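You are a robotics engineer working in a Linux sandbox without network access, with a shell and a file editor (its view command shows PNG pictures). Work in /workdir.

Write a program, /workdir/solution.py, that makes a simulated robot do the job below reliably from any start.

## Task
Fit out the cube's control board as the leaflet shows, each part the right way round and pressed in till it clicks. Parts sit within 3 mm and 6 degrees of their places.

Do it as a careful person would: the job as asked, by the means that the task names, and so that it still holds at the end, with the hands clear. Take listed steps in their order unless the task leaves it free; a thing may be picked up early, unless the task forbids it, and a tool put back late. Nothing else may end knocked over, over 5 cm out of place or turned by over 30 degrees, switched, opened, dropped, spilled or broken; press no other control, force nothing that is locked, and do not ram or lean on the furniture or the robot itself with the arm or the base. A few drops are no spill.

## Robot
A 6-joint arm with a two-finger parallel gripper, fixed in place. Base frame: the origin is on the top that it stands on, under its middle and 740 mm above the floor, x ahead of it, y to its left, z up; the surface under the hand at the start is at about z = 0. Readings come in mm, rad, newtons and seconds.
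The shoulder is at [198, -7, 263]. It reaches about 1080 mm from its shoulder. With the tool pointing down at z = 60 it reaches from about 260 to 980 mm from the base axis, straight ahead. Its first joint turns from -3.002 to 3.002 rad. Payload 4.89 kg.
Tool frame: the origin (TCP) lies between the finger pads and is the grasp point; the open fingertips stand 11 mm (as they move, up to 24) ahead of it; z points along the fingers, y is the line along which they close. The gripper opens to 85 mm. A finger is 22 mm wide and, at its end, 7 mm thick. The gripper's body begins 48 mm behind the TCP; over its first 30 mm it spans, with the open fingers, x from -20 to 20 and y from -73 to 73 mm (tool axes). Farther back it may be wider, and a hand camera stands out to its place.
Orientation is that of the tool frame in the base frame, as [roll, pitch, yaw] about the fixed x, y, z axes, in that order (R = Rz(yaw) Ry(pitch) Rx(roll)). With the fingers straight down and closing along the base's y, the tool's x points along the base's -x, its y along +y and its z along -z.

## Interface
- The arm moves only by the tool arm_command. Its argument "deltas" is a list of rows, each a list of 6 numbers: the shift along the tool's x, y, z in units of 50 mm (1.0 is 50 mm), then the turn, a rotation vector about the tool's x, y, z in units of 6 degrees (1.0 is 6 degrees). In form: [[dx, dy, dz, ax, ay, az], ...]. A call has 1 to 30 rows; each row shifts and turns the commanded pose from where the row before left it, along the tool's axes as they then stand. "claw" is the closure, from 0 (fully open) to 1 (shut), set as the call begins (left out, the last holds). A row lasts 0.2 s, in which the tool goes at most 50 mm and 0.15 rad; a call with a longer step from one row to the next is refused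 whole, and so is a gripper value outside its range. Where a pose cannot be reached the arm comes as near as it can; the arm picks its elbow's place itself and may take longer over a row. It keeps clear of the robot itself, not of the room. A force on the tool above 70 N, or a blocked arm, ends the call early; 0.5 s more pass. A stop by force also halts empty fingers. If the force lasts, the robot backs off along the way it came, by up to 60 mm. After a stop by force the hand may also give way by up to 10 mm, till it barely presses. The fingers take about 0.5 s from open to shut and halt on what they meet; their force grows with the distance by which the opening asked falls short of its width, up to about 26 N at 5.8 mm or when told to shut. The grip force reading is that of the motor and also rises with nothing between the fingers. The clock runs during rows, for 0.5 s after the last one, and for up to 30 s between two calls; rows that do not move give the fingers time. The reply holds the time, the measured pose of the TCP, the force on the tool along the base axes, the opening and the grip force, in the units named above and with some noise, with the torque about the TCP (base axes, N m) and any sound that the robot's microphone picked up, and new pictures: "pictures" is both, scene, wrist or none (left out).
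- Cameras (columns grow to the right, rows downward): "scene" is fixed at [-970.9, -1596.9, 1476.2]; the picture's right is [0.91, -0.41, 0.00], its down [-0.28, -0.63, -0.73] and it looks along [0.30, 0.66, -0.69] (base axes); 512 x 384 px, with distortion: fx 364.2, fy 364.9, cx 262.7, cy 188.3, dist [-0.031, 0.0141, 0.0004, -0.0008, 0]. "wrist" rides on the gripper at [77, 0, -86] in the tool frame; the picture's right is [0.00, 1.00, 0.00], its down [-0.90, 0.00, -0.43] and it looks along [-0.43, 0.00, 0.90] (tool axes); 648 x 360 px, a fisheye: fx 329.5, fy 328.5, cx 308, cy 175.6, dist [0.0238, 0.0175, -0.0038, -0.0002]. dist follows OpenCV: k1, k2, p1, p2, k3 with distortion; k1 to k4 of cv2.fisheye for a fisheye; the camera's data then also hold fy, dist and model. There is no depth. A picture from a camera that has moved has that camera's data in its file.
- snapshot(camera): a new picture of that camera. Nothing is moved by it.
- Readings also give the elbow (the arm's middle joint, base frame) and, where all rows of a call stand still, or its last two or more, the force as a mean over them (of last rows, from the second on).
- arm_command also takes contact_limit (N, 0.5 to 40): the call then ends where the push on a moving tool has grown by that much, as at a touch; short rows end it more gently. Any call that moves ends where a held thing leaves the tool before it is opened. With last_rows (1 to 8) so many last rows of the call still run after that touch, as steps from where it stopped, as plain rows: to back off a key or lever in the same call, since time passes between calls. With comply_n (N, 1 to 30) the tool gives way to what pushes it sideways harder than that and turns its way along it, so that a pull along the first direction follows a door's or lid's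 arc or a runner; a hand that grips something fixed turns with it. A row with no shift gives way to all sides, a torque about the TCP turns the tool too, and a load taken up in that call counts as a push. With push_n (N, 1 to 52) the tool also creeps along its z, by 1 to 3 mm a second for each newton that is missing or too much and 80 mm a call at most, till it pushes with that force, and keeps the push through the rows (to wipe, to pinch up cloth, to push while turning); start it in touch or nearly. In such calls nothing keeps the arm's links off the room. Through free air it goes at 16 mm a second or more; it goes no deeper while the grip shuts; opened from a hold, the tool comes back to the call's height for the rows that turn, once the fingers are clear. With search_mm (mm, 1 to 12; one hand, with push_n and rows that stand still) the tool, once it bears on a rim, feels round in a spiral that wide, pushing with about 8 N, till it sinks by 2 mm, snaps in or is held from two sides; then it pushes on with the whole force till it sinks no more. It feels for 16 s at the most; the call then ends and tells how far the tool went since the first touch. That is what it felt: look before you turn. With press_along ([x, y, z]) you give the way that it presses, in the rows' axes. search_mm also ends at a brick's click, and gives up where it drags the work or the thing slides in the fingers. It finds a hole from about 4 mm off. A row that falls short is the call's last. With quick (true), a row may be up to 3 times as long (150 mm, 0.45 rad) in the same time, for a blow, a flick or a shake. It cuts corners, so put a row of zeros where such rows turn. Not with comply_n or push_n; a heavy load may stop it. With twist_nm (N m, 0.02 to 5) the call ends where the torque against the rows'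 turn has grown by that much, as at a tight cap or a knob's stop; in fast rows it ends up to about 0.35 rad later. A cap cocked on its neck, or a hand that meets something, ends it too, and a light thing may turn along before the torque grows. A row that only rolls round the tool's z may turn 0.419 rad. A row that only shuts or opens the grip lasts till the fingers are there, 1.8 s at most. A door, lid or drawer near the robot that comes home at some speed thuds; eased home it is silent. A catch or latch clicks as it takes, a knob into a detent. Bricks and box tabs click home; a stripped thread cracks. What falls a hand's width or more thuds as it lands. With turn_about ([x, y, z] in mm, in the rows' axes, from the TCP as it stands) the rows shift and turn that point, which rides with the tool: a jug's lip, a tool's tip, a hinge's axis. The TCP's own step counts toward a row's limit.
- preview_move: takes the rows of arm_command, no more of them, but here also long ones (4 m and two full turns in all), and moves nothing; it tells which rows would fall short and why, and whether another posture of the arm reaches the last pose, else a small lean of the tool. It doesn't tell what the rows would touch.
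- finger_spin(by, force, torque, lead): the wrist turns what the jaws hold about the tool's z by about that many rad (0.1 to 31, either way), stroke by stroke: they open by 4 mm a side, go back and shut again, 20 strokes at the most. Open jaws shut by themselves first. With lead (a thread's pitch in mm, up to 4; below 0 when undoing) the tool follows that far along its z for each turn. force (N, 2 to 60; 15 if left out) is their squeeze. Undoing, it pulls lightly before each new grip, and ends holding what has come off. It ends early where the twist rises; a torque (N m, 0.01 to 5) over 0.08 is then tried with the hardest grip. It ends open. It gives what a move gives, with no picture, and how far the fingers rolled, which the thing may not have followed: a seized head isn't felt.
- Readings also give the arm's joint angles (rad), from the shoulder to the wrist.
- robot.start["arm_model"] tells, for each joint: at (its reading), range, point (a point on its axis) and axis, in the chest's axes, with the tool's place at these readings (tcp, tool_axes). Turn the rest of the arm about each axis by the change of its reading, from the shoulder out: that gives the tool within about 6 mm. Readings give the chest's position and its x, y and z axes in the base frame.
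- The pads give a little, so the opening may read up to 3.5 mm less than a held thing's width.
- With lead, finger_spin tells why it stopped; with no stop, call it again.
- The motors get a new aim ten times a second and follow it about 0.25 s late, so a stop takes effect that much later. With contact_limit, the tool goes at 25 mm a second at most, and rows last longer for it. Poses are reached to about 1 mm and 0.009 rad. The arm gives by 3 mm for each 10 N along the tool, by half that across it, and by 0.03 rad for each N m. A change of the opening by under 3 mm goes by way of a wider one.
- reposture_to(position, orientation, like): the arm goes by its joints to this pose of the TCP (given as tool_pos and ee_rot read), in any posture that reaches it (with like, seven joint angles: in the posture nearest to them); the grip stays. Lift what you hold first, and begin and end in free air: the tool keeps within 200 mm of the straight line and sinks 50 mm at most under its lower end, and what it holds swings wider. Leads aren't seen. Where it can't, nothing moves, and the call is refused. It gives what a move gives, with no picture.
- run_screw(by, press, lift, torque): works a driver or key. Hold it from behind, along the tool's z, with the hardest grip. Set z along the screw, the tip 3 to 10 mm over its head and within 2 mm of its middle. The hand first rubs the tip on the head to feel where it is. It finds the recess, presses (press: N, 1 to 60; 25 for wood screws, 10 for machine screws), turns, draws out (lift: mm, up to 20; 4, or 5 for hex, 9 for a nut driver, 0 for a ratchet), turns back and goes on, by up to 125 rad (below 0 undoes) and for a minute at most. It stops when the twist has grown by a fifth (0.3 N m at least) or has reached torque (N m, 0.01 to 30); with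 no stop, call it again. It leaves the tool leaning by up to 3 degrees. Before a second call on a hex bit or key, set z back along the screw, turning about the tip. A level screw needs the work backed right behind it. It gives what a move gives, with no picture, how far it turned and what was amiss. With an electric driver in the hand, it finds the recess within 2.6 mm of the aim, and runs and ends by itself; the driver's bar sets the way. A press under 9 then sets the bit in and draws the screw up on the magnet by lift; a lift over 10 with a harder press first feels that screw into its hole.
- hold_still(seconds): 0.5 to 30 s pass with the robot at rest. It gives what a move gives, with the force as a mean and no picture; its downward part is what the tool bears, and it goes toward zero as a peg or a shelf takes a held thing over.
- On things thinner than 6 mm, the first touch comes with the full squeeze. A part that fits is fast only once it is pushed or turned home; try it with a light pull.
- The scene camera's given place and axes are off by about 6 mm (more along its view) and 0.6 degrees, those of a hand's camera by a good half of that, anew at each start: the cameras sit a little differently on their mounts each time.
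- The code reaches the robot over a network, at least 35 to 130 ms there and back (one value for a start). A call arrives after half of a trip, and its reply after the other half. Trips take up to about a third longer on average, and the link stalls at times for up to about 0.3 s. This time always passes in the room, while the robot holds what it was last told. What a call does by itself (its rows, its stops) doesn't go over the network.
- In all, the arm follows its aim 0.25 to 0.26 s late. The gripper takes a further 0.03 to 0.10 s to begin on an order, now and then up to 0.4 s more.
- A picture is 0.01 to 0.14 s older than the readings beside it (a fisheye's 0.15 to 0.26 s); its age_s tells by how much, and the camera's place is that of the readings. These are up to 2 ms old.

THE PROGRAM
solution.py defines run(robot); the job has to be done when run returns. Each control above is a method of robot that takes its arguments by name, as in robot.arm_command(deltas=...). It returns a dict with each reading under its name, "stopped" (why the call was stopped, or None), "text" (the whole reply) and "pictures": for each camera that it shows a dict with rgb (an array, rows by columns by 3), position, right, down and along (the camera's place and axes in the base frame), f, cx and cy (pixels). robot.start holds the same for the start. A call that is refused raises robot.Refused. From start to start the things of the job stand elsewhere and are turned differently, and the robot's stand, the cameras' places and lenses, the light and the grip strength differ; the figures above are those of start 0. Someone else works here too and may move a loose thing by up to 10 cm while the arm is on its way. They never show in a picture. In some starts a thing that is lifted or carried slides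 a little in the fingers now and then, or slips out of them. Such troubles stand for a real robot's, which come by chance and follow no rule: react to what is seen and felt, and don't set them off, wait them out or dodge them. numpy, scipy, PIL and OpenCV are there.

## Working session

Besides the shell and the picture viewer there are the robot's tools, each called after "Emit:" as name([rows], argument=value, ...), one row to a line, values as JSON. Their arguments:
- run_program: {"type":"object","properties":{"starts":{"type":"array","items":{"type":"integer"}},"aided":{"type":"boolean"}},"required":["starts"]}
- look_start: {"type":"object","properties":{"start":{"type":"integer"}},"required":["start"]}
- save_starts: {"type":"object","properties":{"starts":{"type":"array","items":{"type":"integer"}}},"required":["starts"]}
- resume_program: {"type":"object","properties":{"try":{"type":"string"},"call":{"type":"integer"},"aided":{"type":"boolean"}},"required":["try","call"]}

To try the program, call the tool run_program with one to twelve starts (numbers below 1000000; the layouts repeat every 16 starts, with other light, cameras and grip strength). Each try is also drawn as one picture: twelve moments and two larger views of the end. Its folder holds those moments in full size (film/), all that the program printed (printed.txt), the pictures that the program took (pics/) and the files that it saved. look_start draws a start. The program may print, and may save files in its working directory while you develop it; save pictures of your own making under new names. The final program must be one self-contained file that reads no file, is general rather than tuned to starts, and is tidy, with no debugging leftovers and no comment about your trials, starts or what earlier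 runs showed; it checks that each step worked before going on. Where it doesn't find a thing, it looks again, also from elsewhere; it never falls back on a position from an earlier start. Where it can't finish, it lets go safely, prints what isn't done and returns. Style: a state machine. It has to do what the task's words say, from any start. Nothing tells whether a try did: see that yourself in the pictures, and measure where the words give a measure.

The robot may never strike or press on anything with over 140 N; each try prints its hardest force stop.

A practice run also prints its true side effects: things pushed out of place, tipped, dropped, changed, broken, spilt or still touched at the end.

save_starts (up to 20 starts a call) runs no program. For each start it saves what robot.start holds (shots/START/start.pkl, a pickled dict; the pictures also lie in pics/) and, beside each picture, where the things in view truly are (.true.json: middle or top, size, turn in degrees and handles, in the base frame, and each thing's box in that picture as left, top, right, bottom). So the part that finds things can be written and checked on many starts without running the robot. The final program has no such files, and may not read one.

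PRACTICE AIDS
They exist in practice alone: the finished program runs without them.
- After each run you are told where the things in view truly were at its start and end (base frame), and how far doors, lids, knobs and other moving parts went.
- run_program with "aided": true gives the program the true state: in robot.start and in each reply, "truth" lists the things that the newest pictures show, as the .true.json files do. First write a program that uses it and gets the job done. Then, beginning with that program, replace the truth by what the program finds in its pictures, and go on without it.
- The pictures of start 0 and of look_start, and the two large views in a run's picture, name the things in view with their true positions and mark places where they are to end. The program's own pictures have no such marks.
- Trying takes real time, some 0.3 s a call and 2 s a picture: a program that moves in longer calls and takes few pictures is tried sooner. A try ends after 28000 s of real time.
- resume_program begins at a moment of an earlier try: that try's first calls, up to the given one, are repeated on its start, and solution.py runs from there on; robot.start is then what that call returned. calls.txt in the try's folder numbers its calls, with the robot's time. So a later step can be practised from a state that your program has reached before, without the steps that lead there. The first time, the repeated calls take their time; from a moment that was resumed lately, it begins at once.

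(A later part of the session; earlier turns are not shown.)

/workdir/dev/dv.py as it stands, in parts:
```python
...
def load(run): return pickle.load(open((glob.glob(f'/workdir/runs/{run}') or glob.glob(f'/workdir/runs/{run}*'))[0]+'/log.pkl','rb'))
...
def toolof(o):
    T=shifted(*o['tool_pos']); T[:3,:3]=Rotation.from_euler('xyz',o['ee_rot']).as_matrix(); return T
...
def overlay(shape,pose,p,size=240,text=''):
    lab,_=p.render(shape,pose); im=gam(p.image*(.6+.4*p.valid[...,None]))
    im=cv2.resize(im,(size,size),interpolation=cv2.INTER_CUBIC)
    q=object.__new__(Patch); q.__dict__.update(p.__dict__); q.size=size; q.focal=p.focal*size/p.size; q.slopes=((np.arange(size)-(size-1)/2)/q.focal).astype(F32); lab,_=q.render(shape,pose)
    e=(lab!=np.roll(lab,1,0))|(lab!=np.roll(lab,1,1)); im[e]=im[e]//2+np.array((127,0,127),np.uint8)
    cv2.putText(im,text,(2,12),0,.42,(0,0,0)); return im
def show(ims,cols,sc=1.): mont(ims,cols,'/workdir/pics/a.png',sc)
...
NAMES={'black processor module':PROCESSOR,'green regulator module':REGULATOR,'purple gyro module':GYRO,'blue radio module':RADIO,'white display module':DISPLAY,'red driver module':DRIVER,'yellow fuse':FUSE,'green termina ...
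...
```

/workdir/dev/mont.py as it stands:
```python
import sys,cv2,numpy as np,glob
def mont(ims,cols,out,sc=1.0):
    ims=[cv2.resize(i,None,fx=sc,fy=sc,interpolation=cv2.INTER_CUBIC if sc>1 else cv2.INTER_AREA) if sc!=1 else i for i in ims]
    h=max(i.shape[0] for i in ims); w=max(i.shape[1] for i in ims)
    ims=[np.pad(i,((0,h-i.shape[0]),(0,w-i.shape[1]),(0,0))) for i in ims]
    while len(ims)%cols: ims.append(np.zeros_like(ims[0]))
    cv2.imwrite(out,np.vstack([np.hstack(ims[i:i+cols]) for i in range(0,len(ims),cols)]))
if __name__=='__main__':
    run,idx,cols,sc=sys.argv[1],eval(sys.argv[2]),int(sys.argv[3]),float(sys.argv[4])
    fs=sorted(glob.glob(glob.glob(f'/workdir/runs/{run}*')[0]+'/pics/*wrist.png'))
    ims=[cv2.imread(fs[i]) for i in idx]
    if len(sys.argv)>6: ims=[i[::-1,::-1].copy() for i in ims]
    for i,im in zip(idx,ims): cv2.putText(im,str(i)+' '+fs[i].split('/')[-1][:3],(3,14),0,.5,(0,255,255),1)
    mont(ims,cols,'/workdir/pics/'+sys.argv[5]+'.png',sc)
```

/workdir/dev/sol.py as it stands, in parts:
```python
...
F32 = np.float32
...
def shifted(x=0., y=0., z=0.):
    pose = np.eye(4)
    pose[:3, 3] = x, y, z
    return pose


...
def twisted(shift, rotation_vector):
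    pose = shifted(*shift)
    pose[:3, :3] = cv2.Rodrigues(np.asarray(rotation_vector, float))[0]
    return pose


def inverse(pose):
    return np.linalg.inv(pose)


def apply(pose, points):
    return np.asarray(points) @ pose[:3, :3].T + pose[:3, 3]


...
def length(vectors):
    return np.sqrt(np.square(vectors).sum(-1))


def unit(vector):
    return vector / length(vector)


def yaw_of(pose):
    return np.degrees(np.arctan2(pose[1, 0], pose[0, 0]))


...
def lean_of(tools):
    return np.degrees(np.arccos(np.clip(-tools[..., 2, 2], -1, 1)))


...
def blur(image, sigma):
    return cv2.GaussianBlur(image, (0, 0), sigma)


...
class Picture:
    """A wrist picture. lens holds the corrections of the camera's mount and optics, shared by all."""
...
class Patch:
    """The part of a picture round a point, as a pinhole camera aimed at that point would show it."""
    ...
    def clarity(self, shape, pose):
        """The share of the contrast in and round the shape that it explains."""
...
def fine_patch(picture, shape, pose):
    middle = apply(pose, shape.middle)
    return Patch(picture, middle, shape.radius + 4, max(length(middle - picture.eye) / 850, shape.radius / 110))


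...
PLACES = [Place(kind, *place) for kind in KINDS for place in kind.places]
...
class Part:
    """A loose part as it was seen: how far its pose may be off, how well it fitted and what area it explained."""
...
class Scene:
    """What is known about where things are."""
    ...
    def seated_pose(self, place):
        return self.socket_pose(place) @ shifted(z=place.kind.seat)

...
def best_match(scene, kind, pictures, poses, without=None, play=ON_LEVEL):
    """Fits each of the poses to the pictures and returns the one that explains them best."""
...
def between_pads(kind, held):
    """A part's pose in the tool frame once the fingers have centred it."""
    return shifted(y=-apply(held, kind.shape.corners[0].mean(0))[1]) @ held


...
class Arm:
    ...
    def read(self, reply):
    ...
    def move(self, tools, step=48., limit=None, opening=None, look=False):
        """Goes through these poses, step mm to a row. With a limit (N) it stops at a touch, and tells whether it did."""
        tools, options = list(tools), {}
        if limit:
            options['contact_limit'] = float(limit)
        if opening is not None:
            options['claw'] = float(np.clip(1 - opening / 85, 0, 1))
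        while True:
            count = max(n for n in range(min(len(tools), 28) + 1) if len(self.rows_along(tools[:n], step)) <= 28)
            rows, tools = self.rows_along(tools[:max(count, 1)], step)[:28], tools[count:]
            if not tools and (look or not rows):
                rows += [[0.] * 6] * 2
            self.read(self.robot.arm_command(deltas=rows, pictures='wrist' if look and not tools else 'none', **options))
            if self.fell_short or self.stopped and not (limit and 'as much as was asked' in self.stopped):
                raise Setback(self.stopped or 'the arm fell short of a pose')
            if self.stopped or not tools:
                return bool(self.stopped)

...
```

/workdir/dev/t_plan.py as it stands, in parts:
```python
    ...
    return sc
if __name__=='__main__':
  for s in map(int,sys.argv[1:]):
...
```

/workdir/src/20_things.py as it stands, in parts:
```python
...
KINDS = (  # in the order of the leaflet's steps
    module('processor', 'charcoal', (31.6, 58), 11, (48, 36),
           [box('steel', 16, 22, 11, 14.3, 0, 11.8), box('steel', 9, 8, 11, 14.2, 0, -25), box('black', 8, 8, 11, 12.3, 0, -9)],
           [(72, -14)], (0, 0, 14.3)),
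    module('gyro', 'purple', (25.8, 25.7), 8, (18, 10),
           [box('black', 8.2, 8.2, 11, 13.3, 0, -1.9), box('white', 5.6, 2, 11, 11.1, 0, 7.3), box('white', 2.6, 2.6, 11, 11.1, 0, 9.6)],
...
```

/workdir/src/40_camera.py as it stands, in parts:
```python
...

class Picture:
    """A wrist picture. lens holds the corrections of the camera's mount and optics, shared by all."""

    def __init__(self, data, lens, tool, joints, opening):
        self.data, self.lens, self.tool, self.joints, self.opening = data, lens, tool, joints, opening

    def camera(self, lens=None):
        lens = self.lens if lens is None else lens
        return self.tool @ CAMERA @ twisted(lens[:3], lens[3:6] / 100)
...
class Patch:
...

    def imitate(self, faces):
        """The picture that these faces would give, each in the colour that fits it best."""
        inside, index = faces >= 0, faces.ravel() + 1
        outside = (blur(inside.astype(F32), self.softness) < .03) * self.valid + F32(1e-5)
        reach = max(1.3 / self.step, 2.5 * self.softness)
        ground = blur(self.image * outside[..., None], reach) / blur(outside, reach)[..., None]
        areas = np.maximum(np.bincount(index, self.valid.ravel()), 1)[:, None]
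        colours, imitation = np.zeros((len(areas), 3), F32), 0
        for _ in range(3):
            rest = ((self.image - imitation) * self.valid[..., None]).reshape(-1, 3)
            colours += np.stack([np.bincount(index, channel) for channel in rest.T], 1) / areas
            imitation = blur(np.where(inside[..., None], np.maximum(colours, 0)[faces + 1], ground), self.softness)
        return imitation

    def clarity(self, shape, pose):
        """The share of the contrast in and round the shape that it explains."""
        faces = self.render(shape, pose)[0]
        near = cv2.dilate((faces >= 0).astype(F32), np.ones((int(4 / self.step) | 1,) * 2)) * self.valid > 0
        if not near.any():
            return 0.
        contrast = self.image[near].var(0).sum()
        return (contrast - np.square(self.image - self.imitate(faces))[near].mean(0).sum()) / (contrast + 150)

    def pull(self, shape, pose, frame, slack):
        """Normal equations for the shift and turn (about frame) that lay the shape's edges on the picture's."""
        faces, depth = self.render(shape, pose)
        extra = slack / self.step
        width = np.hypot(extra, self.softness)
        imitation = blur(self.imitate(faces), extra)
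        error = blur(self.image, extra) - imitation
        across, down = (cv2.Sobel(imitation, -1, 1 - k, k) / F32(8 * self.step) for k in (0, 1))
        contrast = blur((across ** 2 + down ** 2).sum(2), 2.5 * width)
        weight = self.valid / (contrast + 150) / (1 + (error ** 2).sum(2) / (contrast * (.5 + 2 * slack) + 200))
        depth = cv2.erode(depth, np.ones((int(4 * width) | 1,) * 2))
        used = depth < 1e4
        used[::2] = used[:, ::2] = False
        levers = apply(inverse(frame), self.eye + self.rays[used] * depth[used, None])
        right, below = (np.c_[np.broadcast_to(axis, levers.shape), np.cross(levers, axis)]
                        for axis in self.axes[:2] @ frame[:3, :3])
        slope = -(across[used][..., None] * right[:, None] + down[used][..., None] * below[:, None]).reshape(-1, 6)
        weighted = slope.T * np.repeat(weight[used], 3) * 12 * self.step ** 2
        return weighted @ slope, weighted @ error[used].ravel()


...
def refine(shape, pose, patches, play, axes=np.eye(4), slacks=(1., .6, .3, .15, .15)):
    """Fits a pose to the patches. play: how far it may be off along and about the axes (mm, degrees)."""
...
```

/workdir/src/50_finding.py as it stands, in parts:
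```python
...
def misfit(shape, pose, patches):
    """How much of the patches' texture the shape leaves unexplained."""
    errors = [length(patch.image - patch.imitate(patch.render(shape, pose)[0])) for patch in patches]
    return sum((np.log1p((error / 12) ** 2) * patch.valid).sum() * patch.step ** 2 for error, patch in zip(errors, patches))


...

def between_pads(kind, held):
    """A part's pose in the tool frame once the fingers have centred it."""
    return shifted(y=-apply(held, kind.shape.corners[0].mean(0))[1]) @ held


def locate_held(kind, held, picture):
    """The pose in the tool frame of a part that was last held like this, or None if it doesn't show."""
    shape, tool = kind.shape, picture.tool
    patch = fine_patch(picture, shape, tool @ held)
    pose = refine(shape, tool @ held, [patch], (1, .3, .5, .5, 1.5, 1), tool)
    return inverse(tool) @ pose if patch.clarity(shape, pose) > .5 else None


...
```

```bash
cd /workdir/dev; cat > rv.py <<'E'
from dv import *
class Run:
    def __init__(s,name):
        s.dir=(glob.glob(f'/workdir/runs/{name}') or glob.glob(f'/workdir/runs/{name}*'))[0]; s.L=pickle.load(open(s.dir+'/log.pkl','rb')); s.S=pickle.load(open(s.dir+'/states.pkl','rb')); s.lens=s.S[-1]['lens']
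    def pic(s,i):
        o=s.L[i]; d=o['pictures']['wrist']; return Picture(dict(d,rgb=cv2.imdecode(d['png'],1)),s.lens,toolof(o),np.delete(o['joint angles'],2),o['grip_width'])
    def state(s,call,name=None): return [t for t in s.S if t['call']<=call and name in(None,t['name'])][-1]
    def scene(s,t):
        if isinstance(t,int): t=s.state(t)
        sc=Scene(); sc.table,sc.board,sc.holder,sc.leaflet=[t[k] for k in('table','board','holder','leaflet')]
        sc.loose=[Part(KINDS[k],*r) for k,*r in t['loose']]; sc.filled={PLACES[i] for i in t['filled']}
        part=sc.loose[t['pi']] if t['pi'] is not None else t['part'] and Part(KINDS[t['part'][0]],t['part'][1])
        return sc,part,None if t['place'] is None else PLACES[t['place']]
    def pics(s,*names):
        """(state, next state, call) for each picture taken in such states"""
        return [(a,b,i) for a,b in zip(s.S,s.S[1:]) if a['name'] in names for i in range(a['call']+1,b['call']+1) if 'wrist' in s.L[i]['pictures']]
    def truth(s,i,kind,near):
        T=[t for t in s.L[i].get('truth',[]) if NAMES.get(t['name']) is kind and length(np.array(t['centre'])-near)<25]
        return T and (T[0]['centre'],T[0]['yaw'],T[0]['tilt'])
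def crop(p,shape,pose,size=160,text='',r=8,edges=True):
    q=Patch(p,apply(pose,shape.middle),shape.radius+r,(shape.radius+r)/size*2)
    return overlay(shape,pose if edges else shifted(0,0,-9999),q,size,text)
E
python - <<'E'
from rv import *
R=Run('014'); ims=[]
for a,b,i in R.pics('pick','carry'):
    if b['held'] is None or (a['name']=='pick' and i!=b['call']): continue
    k=KINDS[a['part'][0]]; p=R.pic(i); T=p.tool@b['held']
    ims.append(crop(p,k.shape,T,130,f'{i} {fine_patch(p,k.shape,T).clarity(k.shape,T):.2f}'))
print(len(ims)); show(ims[:70],10)
E
```

```text
60
```

View /workdir/pics/a.png

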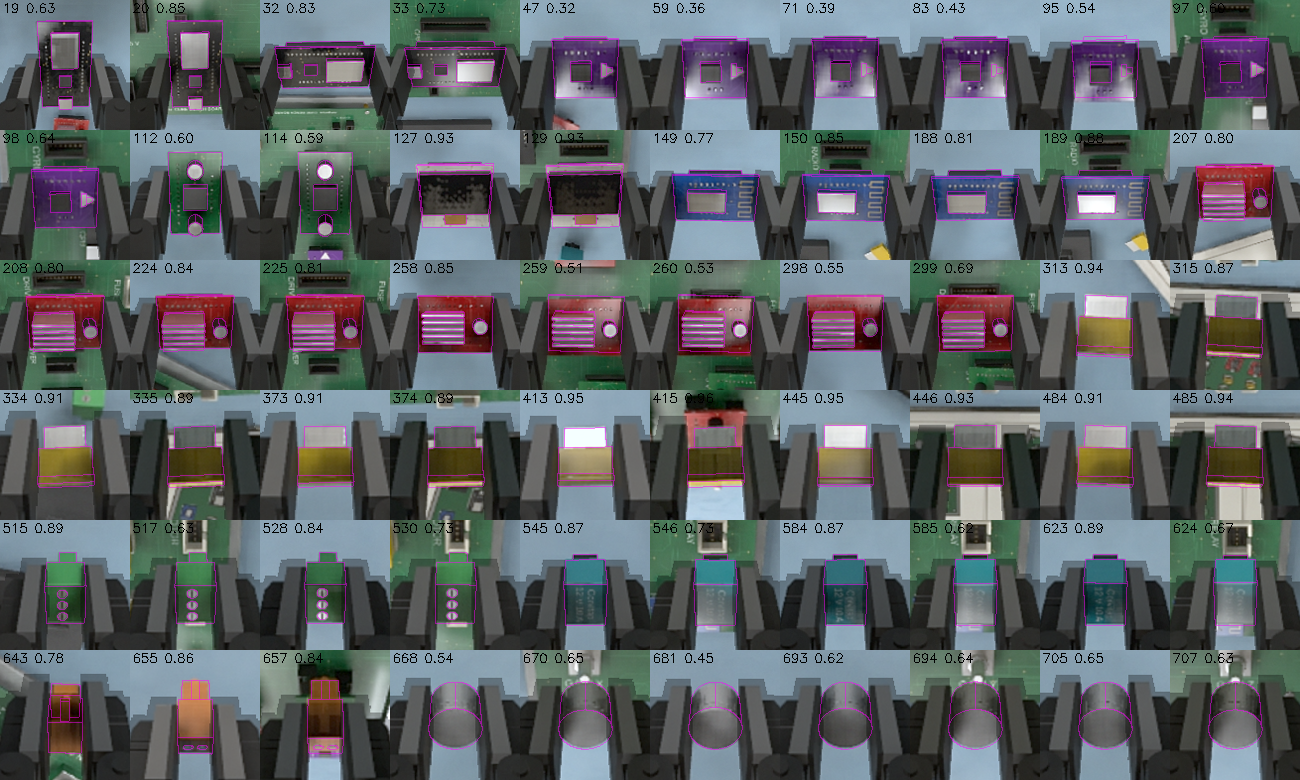

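```bash
cd /workdir/dev; cat > ins.py <<'E'
from rv import *
def report(name,only=None):
    R=Run(name)
    for j,(a,b) in enumerate(zip(R.S,R.S[1:])):
        if a['name']!='insert' or only and a['place'] not in only: continue
        sc,part,place=R.scene(a); k=part.kind; S=sc.seated_pose(place); out=[]
        pk=[n for n in range(j) if R.S[n]['name']=='pick'][-1]; nx=R.S[pk+1]
        ci=[i for i in range(R.S[pk]['call'],nx['call']+1) if R.L[i]['args'].get('claw')==1][-1]
        prior=between_pads(k,inverse(toolof(R.L[ci]))@nx['part'][1])
        for i in range(a['call']+2,b['call']+1):
            o=R.L[i]
            if 'contact_limit' in o['args'] or 'push_n' in o['args']: d=(inverse(S)@toolof(o)@a['held'])[:3,3]; out.append(f"({d[0]:.1f},{d[1]:.1f},{d[2]:.1f}){o.get('heard','')}")
        T=toolof(R.L[a['call']]); D=inverse(S)@T@prior; E=inverse(S)@T@a['held']
        print(a['call'],k.name,f'lean{lean_of(T):.0f}','prior-held',(D-E)[:3,3].round(1),np.degrees(Rotation.from_matrix(D[:3,:3]@E[:3,:3].T).as_rotvec()).round(1),' '.join(out if len(out)<6 else out[:3]+[f'..{len(out)}..']+out[-2:]),b['name'])
if __name__=='__main__': report(sys.argv[1],eval(sys.argv[2]) if len(sys.argv)>2 else None)
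E
python ins.py 014; python - <<'E'
from rv import *
R=Run('014'); ims=[]
for a,b in zip(R.S,R.S[1:]):
    if a['name']=='check':
        sc,part,place=R.scene(b); p=R.pic(b['call']); k=place.kind; S=sc.seated_pose(place)
        f=best_match(sc,k,[p],[S,shifted(z=4)@S],play=(1,1,2,3,3,3))
        ims.append(crop(p,k.shape,f.pose,160,f'{b["call"]} {b["name"][:3]} q{f.quality:.2f} z{(f.pose-S)[2,3]:.1f}'))
show(ims,8)
E
```

```text
33 processor lean1 prior-held [ 0.  -0.1 -0.1] [-0.1 -3.   0.5] (0.3,-0.1,5.5) release
98 gyro lean10 prior-held [-0.3 -0.1  0. ] [-0.2 -1.4 -0.6] (0.2,-0.1,5.4) release
114 regulator lean21 prior-held [-0.3  0.5  0.1] [0.2 0.  0.4] (0.2,-0.1,5.6) release
129 display lean7 prior-held [-0.1  1.1 -0. ] [ 1.4  0.1 -0.9] (0.2,-0.9,6.5) (0.3,-0.7,5.6) release
150 radio lean5 prior-held [-0.3 -0.2 -0. ] [-0.  -1.5  1.4] (0.4,-0.3,7.5) (0.3,-0.0,7.6) (0.5,0.1,5.8) ..12.. (-0.0,-1.0,7.1) (0.5,0.1,7.1) recover
189 radio lean1 prior-held [-0.1 -0.3 -0.1] [-0.  -1.9  0.6] (0.5,0.4,5.7) release
208 driver lean10 prior-held [-0.5 -0.2 -0. ] [0.7 0.4 0.1] (-0.1,-0.0,6.2) (0.7,-1.0,5.0) release
225 driver lean11 prior-held [-0.2 -0.2  0. ] [0.5 0.4 0.4] (-0.2,0.3,6.1) (1.1,0.6,6.0) (0.1,-0.4,6.1) ..10.. (-0.4,-0.4,6.3) (0.7,0.1,5.3) release
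260 driver lean25 prior-held [ 3.2 -0.2 -0.3] [ 0.9 -7.9  2. ] (-0.3,0.8,9.6) (0.0,-1.0,9.6) (0.4,-0.8,9.5) ..12.. (-1.2,-1.2,9.2) (0.8,1.6,9.8) recover
299 driver lean20 prior-held [-0.  -0.2  0. ] [ 0.7 -0.1  0.1] (-0.2,-0.2,5.1) release
315 fuse lean40 prior-held [ 1.2 -0.1  0.7] [-3.4 -3.   2.2] (-0.1,0.4,6.0) (0.5,0.1,8.0) (0.2,-0.1,5.8) (0.5,0.1,3.1) release
335 fuse lean34 prior-held [-0.5  0.   0.6] [-2.9  1.8 -1.7] (-0.1,-0.9,6.0) (0.1,-0.1,8.0) (-0.2,0.4,7.5) ..12.. (0.3,-0.5,6.5) (-0.0,-0.3,8.1) recover
374 fuse lean34 prior-held [-0.2 -0.7 -0.1] [-3.3  0.9 -1. ] (-0.1,-0.2,6.2) (0.1,-0.2,6.4) (-0.4,0.1,8.4) ..12.. (-0.3,-0.2,7.7) (-0.2,0.7,6.4) recover
415 fuse lean27 prior-held [ 0.2 -0.1  0.4] [ 2.1 -1.  -1.4] (0.3,-0.4,6.8) (-0.0,0.8,6.6) (0.1,0.2,6.4) ..9.. (0.3,-0.1,5.6) (0.3,0.0,3.3) release
446 fuse lean43 prior-held [ 0.4 -0.   0.4] [-2.  -0.5  0.3] (-0.1,-0.2,6.3) (-0.1,-0.0,8.0) (-0.1,-0.3,8.2) ..12.. (0.0,0.3,6.3) (0.3,0.1,7.2) recover
485 fuse lean40 prior-held [0.9 0.  0.5] [-2.3 -1.8  1.2] (-0.2,0.4,8.3) (-0.2,0.5,7.5) (-0.5,-0.3,5.7) (-0.5,-0.1,3.7) release
517 green block lean1 prior-held [-0.6 -0.2 -0.1] [ 0.2 -0.1  0.4] (0.5,-0.1,4.5) (-0.0,-0.4,0.5)snap release
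530 green block lean1 prior-held [-0.8 -0.3 -0.1] [-0.2  0.6  1. ] (0.5,-0.2,4.7) (0.3,-0.2,0.2)snap release
546 relay lean1 prior-held [ 0.2  0.  -0. ] [-0.2 -1.1  0.7] (-0.2,0.2,6.0) (-0.3,0.5,6.0) (-0.0,-0.3,7.2) ..12.. (-0.3,-0.4,6.9) (0.2,-0.3,6.8) recover
585 relay lean0 prior-held [-0.2 -0.2  0. ] [-0.1  0.9  0.1] (0.5,-0.4,7.3) (0.5,-0.5,6.8) (0.6,-0.4,6.5) ..12.. (-0.4,1.5,7.9) (-0.1,-1.1,7.4) recover
624 relay lean1 prior-held [-0.8 -0.1 -0.1] [-0.2  2.   0.6] (0.7,0.6,6.0) (0.4,0.2,8.0) (0.6,0.5,5.8) (0.4,0.4,3.2) release
657 orange block lean28 prior-held [-0.2  0.6 -0.3] [ 0.9 -0.2  0. ] (0.2,-0.2,5.3) (0.1,-0.0,0.7)snap release
670 knob lean2 prior-held [-0.1 -0.1 -0.1] [-3.6 -0.2 -0.2] (0.1,-0.8,7.4) (0.1,-0.5,-0.4)snap release
694 knob lean1 prior-held [-0.1  0.3 -0.1] [-2.6  0.1 -0.4] (0.4,-0.2,6.6) (0.1,-0.0,-0.0)snap release
707 knob lean1 prior-held [-0.   0.3 -0.1] [-2.9 -0.  -1.3] (0.4,0.0,7.5) (-0.4,-0.2,-0.5)snap release
```

View /workdir/pics/a.png

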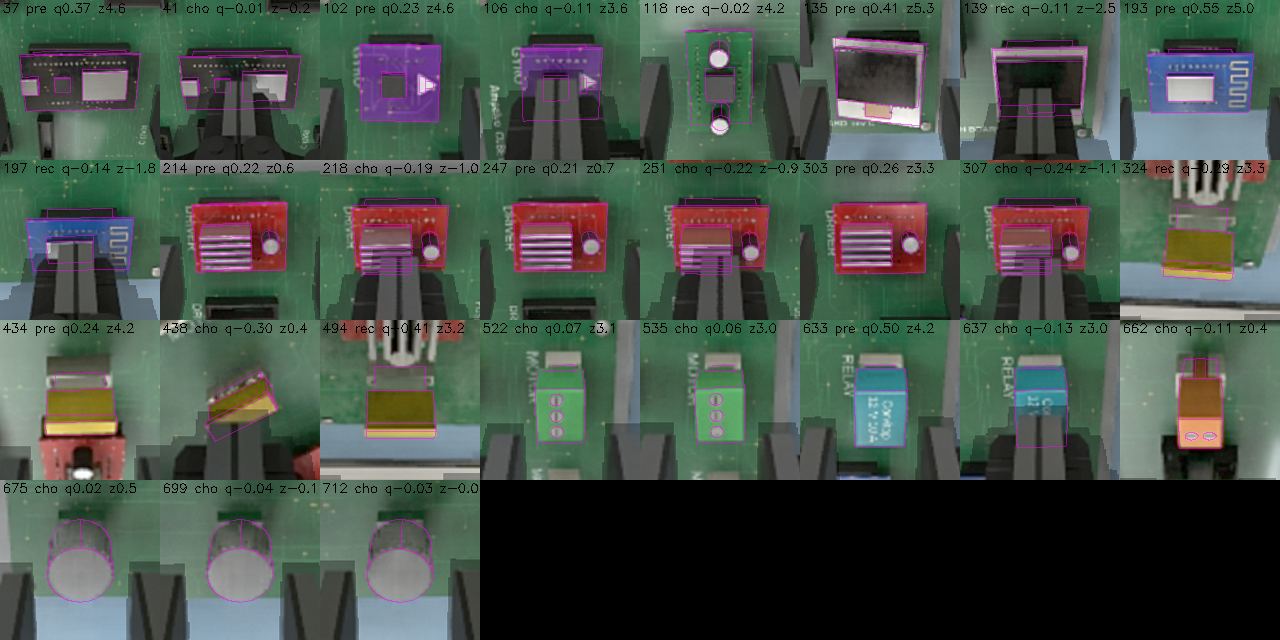

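```bash
cd /workdir; f(){ awk -v a=$1 -v b=$2 '$1+0>=a && $1+0<=b && $1 ~ /^[0-9]+$/' runs/014_start0/dev.txt | cut -c5-110; }; f 226 236; echo; f 336 346; echo; f 547 556; echo; f 430 437; echo; grep -A3 "== press" runs/014_start0/dev.txt | grep "L[13]" | cut -c5-110; grep "^plan\|^== pick\|^== make" runs/014_start0/dev.txt | awk '/make/{c=$NF;n=$3$4} /^plan/{p=$0} /pick/{print n,$NF-c"s",p}' | tail -16
```

```text
226 839.0 6 L6 [292.0, -407.2, 54.5] [0.3, 0.6, -0.1] w 36.0    
227 841.4 8 L3 [292.1, -407.3, 51.5] [-0.2, -0.5, 0.2] w 36.0  stopped in row 8:  
228 842.2 1  [291.5, -406.2, 54.4] [-0.9, 0.2, 0.7] w 36.0    
229 844.7 9 L3 [292.3, -408.3, 51.4] [0.0, 0.6, 0.1] w 36.0  stopped in row 9:  
230 845.5 1  [292.4, -408.4, 55.1] [-0.7, -1.1, 0.3] w 36.0    
231 848.1 9 L3 [291.2, -407.5, 51.5] [-0.3, 0.1, -0.3] w 36.0  stopped in row 9:  
232 849.1 1  [290.5, -406.5, 54.9] [-0.2, -0.4, -0.3] w 36.0    
233 851.8 9 L3 [292.4, -407.6, 51.2] [-1.0, -0.5, -0.2] w 36.0  stopped in row 9:  
234 852.6 1  [292.4, -406.7, 55.1] [0.1, -0.4, 0.7] w 36.0    
235 855.1 9 L3 [291.5, -407.4, 51.3] [-0.3, 0.5, -0.2] w 36.0  stopped in row 9:  
236 855.9 1  [290.4, -406.7, 54.6] [-0.1, 0.7, -1.1] w 36.0    

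336 1099.7 6 L6 [317.4, -403.4, 54.2] [0.1, 0.7, 0.4] w 19.4    
337 1102.1 8 L3 [316.4, -403.5, 50.8] [-0.3, -1.2, 0.6] w 19.4  stopped in row 8:  
338 1102.9 1  [316.4, -403.2, 55.1] [0.4, -0.3, -0.3] w 19.4    
339 1104.5 9 L3 [317.1, -403.7, 52.7] [-0.4, 0.6, 0.1] w 19.4  stopped in row 5:  
340 1105.3 1  [317.4, -404.5, 55.1] [0.1, 0.1, 0.4] w 19.4    
341 1107.5 9 L3 [317.6, -403.4, 52.2] [-0.7, -1.1, -0.7] w 19.4  stopped in row 8:  
342 1108.3 1  [317.9, -403.1, 54.2] [-0.1, -0.2, 0.5] w 19.4    
343 1110.8 9 L3 [317.8, -403.6, 50.8] [-0.2, 0.9, -0.2] w 19.4  stopped in row 9:  
344 1111.6 1  [317.7, -403.7, 54.9] [-0.3, 0.5, -0.2] w 19.4    
345 1113.5 9 L3 [317.5, -403.5, 52.4] [1.3, 0.3, 0.7] w 19.4  stopped in row 7:  
346 1114.3 1  [316.7, -403.1, 54.2] [0.0, -1.0, 0.1] w 19.4    

547 1693.3 5 L6 [361.2, -550.8, 63.4] [0.3, 0.5, 0.8] w 15.9    
548 1695.5 8 L3 [361.7, -551.2, 60.0] [-0.3, -0.2, 2.1] w 15.9    
549 1696.3 1  [361.0, -551.0, 61.8] [0.2, -0.1, -0.7] w 15.9    
550 1699.1 10 L3 [362.4, -551.1, 60.0] [0.8, 1.7, 0.1] w 15.9  stopped in row 10  
551 1699.9 1  [362.5, -551.3, 64.3] [0.1, -0.3, -0.3] w 15.9    
552 1701.7 9 L3 [361.2, -551.6, 61.2] [0.1, 2.0, 0.3] w 15.9  stopped in row 6:  
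553 1702.5 1  [361.0, -552.7, 63.5] [-0.6, 0.5, 1.1] w 15.9    
554 1704.6 9 L3 [362.1, -551.1, 61.0] [-0.9, 0.0, -1.3] w 15.9  stopped in row 7:  
555 1705.5 1  [361.7, -552.0, 63.8] [0.8, -0.4, 0.4] w 15.9    
556 1707.2 8 L3 [362.5, -551.4, 61.0] [0.1, 1.0, 1.6] w 15.9  stopped in row 6:  

430 1287.7 1  [355.1, -405.0, 58.2] [0.7, -0.2, 0.0] w 19.1    
431 1290.2 8 L3 [354.2, -404.4, 53.7] [0.0, 1.0, -0.7] w 19.1  stopped in row 8:  
432 1292.4 10 L10 [354.5, -404.5, 51.3] [-0.8, 0.7, -0.9] w 19.1  stopped in row 8:  
433 1293.6 2  [354.5, -404.5, 51.2] [-0.1, 0.1, -0.09] w 25.3    
434 1295.2 5  [353.0, -404.7, 82.9] [-0.06, 0.25, -0.09] w 25.3 PIC   
435 1298.8 12  [337.0, -403.2, 76.8] [-0.2, -0.3, -0.2] w 0.1    
436 1299.8 2 L6 [336.6, -404.0, 72.0] [-0.4, 0.3, 0.5] w 0.1    
437 1303.1 14 L12 [335.9, -404.6, 61.3] [0.5, 0.0, 1.6] w 0.1  stopped in row 14 snap 

40 154.9 20 L36 [286.7, -552.5, 53.8] [-3.1, 10.3, 32.6] w 0.0   snap 
105 298.0 21 L36 [246.6, -502.9, 53.0] [1.6, 7.6, 31.8] w 0.0   snap 
138 478.6 21 L36 [252.2, -601.2, 54.5] [0.5, 3.8, 30.0] w 0.1   snap 
196 682.4 21 L36 [346.1, -601.5, 54.1] [-1.5, 7.0, 31.0] w 0.1   snap 
217 818.1 21 L36 [292.7, -357.5, 65.6] [-0.4, 2.5, 7.6] w 0.1  stopped in row 21 snap 
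250 883.0 20 L36 [291.9, -404.2, 65.8] [-0.1, 0.4, 1.8] w 0.0  stopped in row 20 snap 
306 998.9 20 L36 [292.2, -449.7, 65.6] [-0.9, 1.0, 4.4] w 0.0  stopped in row 20 snap 
437 1303.1 14 L12 [335.9, -404.6, 61.3] [0.5, 0.0, 1.6] w 0.1  stopped in row 14 snap 
636 1858.0 13 L12 [362.3, -551.8, 66.4] [0.4, -0.3, 0.9] w 0.0  stopped in row 13 snap 
(9,'fuse') 1s plan direct 6.5 flip 1 lean 50.0 36.0 w 18.4 h 0.0 open 32.4 25.4 way 3 3
(9,'fuse') 1s plan direct 5.8 flip 1 lean 50.0 36.0 w 18.4 h 0.0 open 32.4 25.4 way 3 3
(9,'fuse') 1s plan direct 5.4 flip 1 lean 55.0 31.0 w 18.4 h 0.0 open 32.4 25.4 way 3 3
(10,'fuse') 1s plan direct 6.7 flip 1 lean 40.0 46.0 w 18.4 h 0.0 open 32.4 25.4 way 3 3
(10,'fuse') 0s plan direct 6.3 flip 1 lean 45.0 41.0 w 18.4 h 0.0 open 32.4 25.4 way 3 3
(11,'green 0s plan direct 0.6 flip 1 lean 0.0 0.0 w 13.8 h 12.5 open 27.8 20.8 way 3 3
(12,'green 0s plan direct 0.8 flip 1 lean 0.0 0.0 w 13.8 h 14.5 open 27.8 20.8 way 3 3
(14,'relay') 0s plan direct 0.5 flip 1 lean 0.0 0.0 w 15.5 h 12.5 open 29.5 22.5 way 3 3
(14,'relay') 0s plan direct 0.5 flip 1 lean 0.0 0.0 w 15.5 h 12.5 open 29.5 22.5 way 3 3
(14,'relay') 0s plan direct 0.5 flip 1 lean 0.0 0.0 w 15.5 h 12.5 open 29.5 22.5 way 3 3
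(15,'orange 3s plan STAGE 0.9 flip 1 lean 0.0 0.0 w 11.9 h 2.5 open 25.9 25.9 way 3 3
(15,'orange 1s plan direct 12.6 flip 1 lean 60.0 30.0 w 11.9 h 2.5 open 25.9 18.9 way 3 3
(16,'knob') 0s plan direct 0.8 flip 1 lean 0.0 0.0 w 18.2 h 2.5 open 32.2 25.2 way 3 3
(17,'knob') 0s plan direct 0.8 flip 1 lean 0.0 0.0 w 18.2 h 2.5 open 32.2 25.2 way 3 3
(17,'knob') 1s plan direct 0.8 flip 1 lean 0.0 0.0 w 18.2 h 2.5 open 32.2 25.2 way 3 3
(18,'knob') 1s plan direct 0.8 flip 1 lean 0.0 0.0 w 18.2 h 2.5 open 32.2 25.2 way 3 3
```

```bash
cd /workdir/dev; cat > held.py <<'E'
from rv import *
def held_cases(R):
    out=[]
    for j,(a,b) in enumerate(zip(R.S,R.S[1:])):
        if a['name']=='pick' and b['held'] is not None:
            k=KINDS[a['part'][0]]; ci=[i for i in range(a['call'],b['call']+1) if R.L[i]['args'].get('claw')==1][-1]
            prior=between_pads(k,inverse(toolof(R.L[ci]))@b['part'][1]); calls=[b['call']]
            if b['name']=='carry': calls+=[i for i in range(b['call']+1,R.S[j+2]['call']+1)]
            out.append((k,prior,[i for i in calls if 'wrist' in R.L[i]['pictures']]))
    return out
if __name__=='__main__':
  R=Run(sys.argv[1])
  for k,prior,calls in held_cases(R):
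    if len(calls)<2: continue
    i=calls[1]; T=toolof(R.L[i])@prior; m=apply(T,k.shape.middle); print(i,k.name,m.round(1),round(yaw_of(T),1),round(180-lean_of(T),1),R.truth(i,k,m),R.L[i]['grip_width'])
E
python held.py 014
```

```text
20 processor [ 286.3 -551.4   59.2] -89.9 0.5 ([286.0, -552.0, 59.0], -90.0, 0) 32.2
33 processor [ 285.6 -550.2   58.7] -89.6 0.6 ([286.0, -550.0, 59.0], -90.0, 1) 58.1
97 gyro [ 247.3 -502.9   60.2] -90.3 4.6 ([247.0, -503.0, 60.0], -90.0, 5) 26.2
114 regulator [ 313.4 -501.9   63.2] -90.0 0.3 ([313.0, -502.0, 63.0], -90.0, 0) 28.0
129 display [ 253.  -599.7   59.5] -90.2 1.9 ([253.0, -600.0, 60.0], -90.0, 2) 37.7
150 radio [ 345.8 -600.5   60.1] -88.9 0.5 ([346.0, -601.0, 61.0], -90.0, 0) 39.8
189 radio [ 345.5 -600.7   59.1] -90.1 0.6 ([346.0, -601.0, 59.0], -90.0, 1) 40.3
208 driver [ 294.6 -357.    65.3] -90.7 0.4 ([295.0, -357.0, 65.0], -91.0, 0) 36.2
225 driver [ 291.9 -403.9   65.2] -89.9 0.9 ([292.0, -404.0, 65.0], -90.0, 1) 36.0
259 driver [ 291.6 -449.6   64.1] -89.8 0.6 ([292.0, -449.0, 64.0], -90.0, 1) 36.3
299 driver [ 291.9 -449.7   64.4] -89.9 0.6 ([292.0, -449.0, 65.0], -90.0, 1) 36.0
315 fuse [ 337.1 -358.7   63.7] 91.7 2.4 ([336.0, -358.0, 63.0], 90.0, 1) 19.3
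335 fuse [ 337.6 -404.3   63.9] 88.4 2.4 ([337.0, -404.0, 63.0], 89.0, 2) 19.4
374 fuse [ 337.  -404.9   60.8] 88.9 2.5 ([337.0, -405.0, 60.0], 89.0, 3) 19.3
415 fuse [ 336.1 -403.7   62.3] -91.3 3.5 ([337.0, -404.0, 62.0], -89.0, 4) 19.1
446 fuse [ 335.8 -450.9   62.3] 90.4 2.9 ([335.0, -451.0, 62.0], 89.0, 5) 18.9
485 fuse [ 336.7 -451.3   64.8] 90.6 1.2 ([335.0, -451.0, 64.0], 89.0, 1) 19.3
517 green block [ 367.8 -357.7   62.8] -89.9 0.8 ([368.0, -358.0, 63.0], -90.0, 0) 13.8
530 green block [ 366.7 -404.2   64.2] -89.7 1.1 ([367.0, -404.0, 64.0], -90.0, 1) 14.1
546 relay [ 363.  -553.    64.4] -89.7 0.3 ([363.0, -552.0, 65.0], -90.0, 1) 15.9
585 relay [ 361.1 -551.2   65.3] -89.7 0.2 ([361.0, -551.0, 65.0], -89.0, 1) 16.2
624 relay [ 361.1 -551.    64.8] -89.3 0.8 ([361.0, -551.0, 65.0], -90.0, 1) 16.0
657 orange block [ 367.  -501.4   63.7] -89.5 2.2 ([367.0, -501.0, 64.0], -89.0, 2) 11.9
670 knob [ 241.3 -358.2   60.3] -88.9 1.7 [] 17.7
694 knob [ 241.6 -402.9   61. ] -89.3 0.7 [] 18.0
707 knob [ 241.7 -450.1   59.2] -90.4 0.9 [] 17.9
```

```bash
cd /workdir; python - <<'E'
p='src/40_camera.py'; s=open(p).read()
a=s.index('    def imitate'); b=s.index('    def clarity')
s=s[:a]+'''    def imitate(self, faces, slack=0.):
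        """The picture that these faces would give: small ones in one colour each, large ones and the ground shaded."""
        index, fringe = faces + 1, np.ones((int(3 * self.softness + 2 * slack / self.step) | 1,) * 2)
        areas = np.maximum(np.bincount(index.ravel(), self.valid.ravel()), 1)
        colours, shading = np.zeros((len(areas), 3), F32), np.zeros_like(self.image)
        plain = np.ones((len(areas), 1), F32)
        for face in np.flatnonzero(areas * self.step ** 2 > 80):
            core = cv2.erode((index == face).astype(F32), fringe) * self.valid
            if core.sum() * self.step ** 2 > 50:
                reach = max(((3 if face else 1.3) + 2 * slack) / self.step, 2.5 * self.softness)
                np.copyto(shading, local_mean(self.image, core, reach), where=(index == face)[..., None])
                plain[face] = 0
        imitation = shading
        for _ in range(3):
            rest = ((self.image - imitation) * self.valid[..., None]).reshape(-1, 3)
            colours += plain * np.stack([np.bincount(index.ravel(), channel) / areas for channel in rest.T], 1)
            imitation = blur(np.maximum(colours, 0)[index] + shading, self.softness)
        return imitation

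'''+s[b:]
s=s.replace("blur(self.imitate(faces), extra)","blur(self.imitate(faces, slack), extra)")
s=s.replace('''class Picture:''','''def local_mean(image, weights, reach):
    """For each pixel, the weighted mean of the image within about reach pixels of it."""
    size, shrink = image.shape[1::-1], min(2 / reach, 1)
    sums = cv2.resize(np.dstack([image * weights[..., None], weights]), None, None, shrink, shrink, cv2.INTER_AREA)
    sums = blur(sums, reach * shrink) + F32(1e-3) * sums.mean((0, 1))
    return cv2.resize(sums[..., :3] / sums[..., 3:], size)


class Picture:''')
open(p,'w').write(s)
p='src/50_finding.py'; s=open(p).read()
a=s.index('def between_pads'); b=s.index('def locate_held')
s=s[:a]+'''def between_pads(kind, held):
    """A part's pose in the tool frame once the fingers have squared and centred it."""
    centre = apply(held, kind.shape.corners[0].mean(0))
    closing = unit(held[1, :3] * (1, 1, 0)) if kind.body.round else held[1, :3].round()
    return twisted(centre * (1, 0, 1), np.cross(held[:3, :3] @ closing, (0, 1, 0))) @ shifted(*-centre) @ held


'''+s[b:]
open(p,'w').write(s)
E
cd dev; cat > t_held.py <<'E'
from held import *
R=Run(sys.argv[1]); rng=np.random.default_rng(0); t0=time.time(); n=0
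for k,prior,calls in held_cases(R):
    out=[]
    for i in calls[:2]:
        p=R.pic(i); T=p.tool@prior; q=fine_patch(p,k.shape,T); c=apply(prior,k.shape.middle)
        def f(st,play,**kw):
            F=refine(k.shape,p.tool@st,[q],play,p.tool,**kw); H=inverse(p.tool)@F; d=apply(H,k.shape.middle)-c
            return f'{d[0]:4.1f} {d[2]:4.1f} {np.degrees(Rotation.from_matrix((H@inverse(prior))[:3,:3]).as_rotvec()[1]):4.1f} m{misfit(k.shape,F,[q])-misfit(k.shape,T,[q]):4.0f}'
        S=twisted(c+(2.5,0,0),(0,.08,0))@shifted(*-c)@prior; n+=2
        out.append(f'{i:3d} c{q.clarity(k.shape,T):.2f} '+f(prior,(1,0,1,0,3,0))+' /'+f(S,(3,0,3,0,10,0),slacks=(1.5,1,1,.6,.3,.15,.15))+f' s{misfit(k.shape,p.tool@S,[q])-misfit(k.shape,T,[q]):4.0f}')
    print(k.name[:4],' | '.join(out))
print((time.time()-t0)/n)
E
python t_held.py 014
```

```text
proc  19 c0.83 -0.5  0.4 -1.0 m -52 /-2.3  2.9 -3.1 m  29 s 855 |  20 c0.91 -0.5  0.0 -1.0 m-159 /-0.8  0.4 -1.9 m-179 s 811
proc  32 c0.81 -0.5  0.0 -0.3 m-291 /-1.1  0.8 -1.6 m-363 s 866 |  33 c0.92 -0.4 -0.0 -1.1 m-132 /-0.6  0.2 -1.0 m-137 s 730
gyro  47 c0.85 -0.6 -0.1  0.4 m -99 / 0.8  0.6  6.8 m  83 s 230
gyro  59 c0.85 -0.9 -0.3  0.9 m-229 / 0.0  0.7  2.9 m  65 s 324
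gyro  71 c0.90 -0.2  0.1  1.0 m  11 /-0.2  0.3 -1.3 m   1 s 216
gyro  83 c0.85 -0.3 -0.1 -0.1 m -44 / 0.4 -0.8 -3.2 m  10 s 198
gyro  95 c0.88 -0.7 -0.2  0.8 m -93 / 0.2  0.1  1.3 m  17 s 273 |  97 c0.78 -0.3 -0.1 -2.8 m -24 / 0.1 -0.5 -2.2 m -24 s 324
regu 112 c0.90 -0.2  0.2  0.2 m  -2 /-0.6  0.7  0.2 m  11 s 582 | 114 c0.90  0.1  0.5  3.3 m  41 /-0.4  1.5  4.5 m 105 s 709
disp 127 c0.91 -0.7 -0.4 -0.6 m-587 /-0.3 -0.9 -0.3 m-617 s 446 | 129 c0.89 -0.7 -0.5 -0.8 m-476 / 2.2  0.0  8.3 m 261 s 413
radi 149 c0.75 -0.6 -0.2  0.1 m-264 /-0.7 -0.0 -0.0 m-263 s 436 | 150 c0.87 -0.4 -0.2  0.1 m-109 /-0.2 -0.4  0.7 m-115 s 723
radi 188 c0.78 -0.4 -0.1  0.3 m-275 /-0.3 -0.2  0.3 m-263 s 526 | 189 c0.91 -0.3 -0.1 -0.2 m-102 / 0.4 -1.0  0.4 m-103 s 600
driv 207 c0.80 -0.4  0.1 -0.2 m-182 /-0.3  0.9 -3.7 m  -2 s 555 | 208 c0.72 -0.4  0.1  0.0 m-287 /-0.6  1.0 -4.1 m -11 s 449
driv 224 c0.87 -0.2  0.2 -0.0 m  -7 /-0.3  1.1 -3.9 m 196 s 678 | 225 c0.84 -0.3  0.2 -0.4 m -17 /-0.4  1.1 -4.5 m 293 s 668
driv 258 c0.86 -0.2  0.0  0.1 m-147 /-0.1 -0.1  0.1 m-138 s1141 | 259 c0.84 -0.3  0.1 -0.1 m-148 /-0.9  0.7 -0.2 m-124 s 735
driv 298 c0.84 -0.2  0.2  0.2 m   3 / 0.2  0.4 -4.5 m 226 s 778 | 299 c0.81 -0.3  0.2 -0.3 m -59 /-0.3  1.2 -4.1 m 261 s 697
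fuse 313 c0.86  0.4  0.5  0.5 m -77 / 0.6  0.3 -1.6 m -81 s 210 | 315 c0.70  0.0  0.2  7.8 m -28 / 0.9 -0.1 -5.8 m-117 s  32
fuse 334 c0.90  0.5  0.2 -1.0 m -49 / 2.2 -1.7 -4.8 m -38 s 237 | 335 c0.68  0.3  0.2  3.9 m -54 / 1.8 -1.2 -4.9 m-154 s  79
fuse 373 c0.94 -0.2 -0.1 -3.4 m -12 / 0.8 -1.4 -5.2 m  17 s 368 | 374 c0.87 -0.1 -0.1 -3.8 m -32 / 0.9 -1.3 -5.7 m -23 s 364
fuse 413 c0.93  0.5  0.3 -4.8 m -97 / 1.7 -1.2 -6.8 m -81 s 380 | 415 c0.88  0.4  0.3  0.6 m-130 / 1.4 -0.9 -2.2 m-172 s  95
fuse 445 c0.94  0.2  0.3 -4.5 m -45 / 0.6 -0.1 -6.0 m -34 s 390 | 446 c0.90  0.4  0.4  1.7 m-103 / 2.0  0.5 19.3 m  99 s 170
fuse 484 c0.91  0.4  0.4 -1.6 m -71 / 0.9  0.1 -6.6 m -26 s 179 | 485 c0.80  0.4  0.4 -3.1 m-171 / 2.6  1.1 26.1 m 119 s  46
gree 515 c0.86 -0.5 -0.2  0.4 m -72 /-0.2 -0.6  0.8 m -71 s 145 | 517 c0.60  0.0  0.1  3.4 m -49 / 0.7 -0.3  4.9 m -18 s  89
gree 528 c0.77 -0.5 -0.2 -0.8 m -80 /-0.1 -0.7 -0.9 m -75 s 249 | 530 c0.63 -0.1  0.0  2.3 m -61 / 0.9 -0.3  4.9 m   6 s 132
rela 545 c0.86 -0.3 -0.2  0.0 m -34 / 0.4 -1.3 -0.3 m -11 s 224 | 546 c0.81 -0.1 -0.1  1.9 m -12 / 2.9 -0.3  7.5 m 164 s 177
rela 584 c0.91 -0.0  0.0  0.1 m  -1 / 0.5 -0.8 -0.3 m   8 s 192 | 585 c0.77 -0.1 -0.0 -1.2 m -11 / 2.6 -0.1  6.0 m 118 s 133
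rela 623 c0.90 -0.3 -0.2 -0.7 m -14 / 0.2 -1.0 -0.9 m  -8 s 223 | 624 c0.73  0.7  0.5  7.0 m  52 / 1.8 -0.7  7.4 m  57 s 106
oran 643 c0.81 -0.3 -0.3  3.0 m -43 / 1.0 -1.2 -1.0 m  19 s  66
oran 655 c0.92 -0.1  0.1 -1.8 m -11 / 0.4 -0.4 -5.5 m  37 s 233 | 657 c0.88 -0.7 -0.4 -2.4 m  25 /-0.5 -1.2 -4.6 m  33 s 242
knob 668 c0.58 -0.4 -0.2 12.1 m -99 / 0.4 -0.8 -10.9 m -58 s 115 | 670 c0.68 -0.1 -0.1  3.0 m  14 / 1.0 -1.5  7.1 m -76 s  56
knob 681 c0.56 -0.5 -0.3 10.4 m -97 / 0.1 -0.9 14.0 m -96 s  23
knob 693 c0.64 -0.5 -0.3  2.8 m   2 / 0.2 -0.9 -15.4 m -76 s  59 | 694 c0.60 -0.4 -0.3  2.7 m  -5 / 0.5 -1.3  4.7 m -93 s  22
knob 705 c0.63 -0.6 -0.4  5.5 m-113 / 0.4 -1.2 -12.7 m -91 s  63 | 707 c0.59 -0.3 -0.3  2.7 m  -7 / 0.8 -1.5  5.6 m -92 s  -2
0.14168193011448302
```

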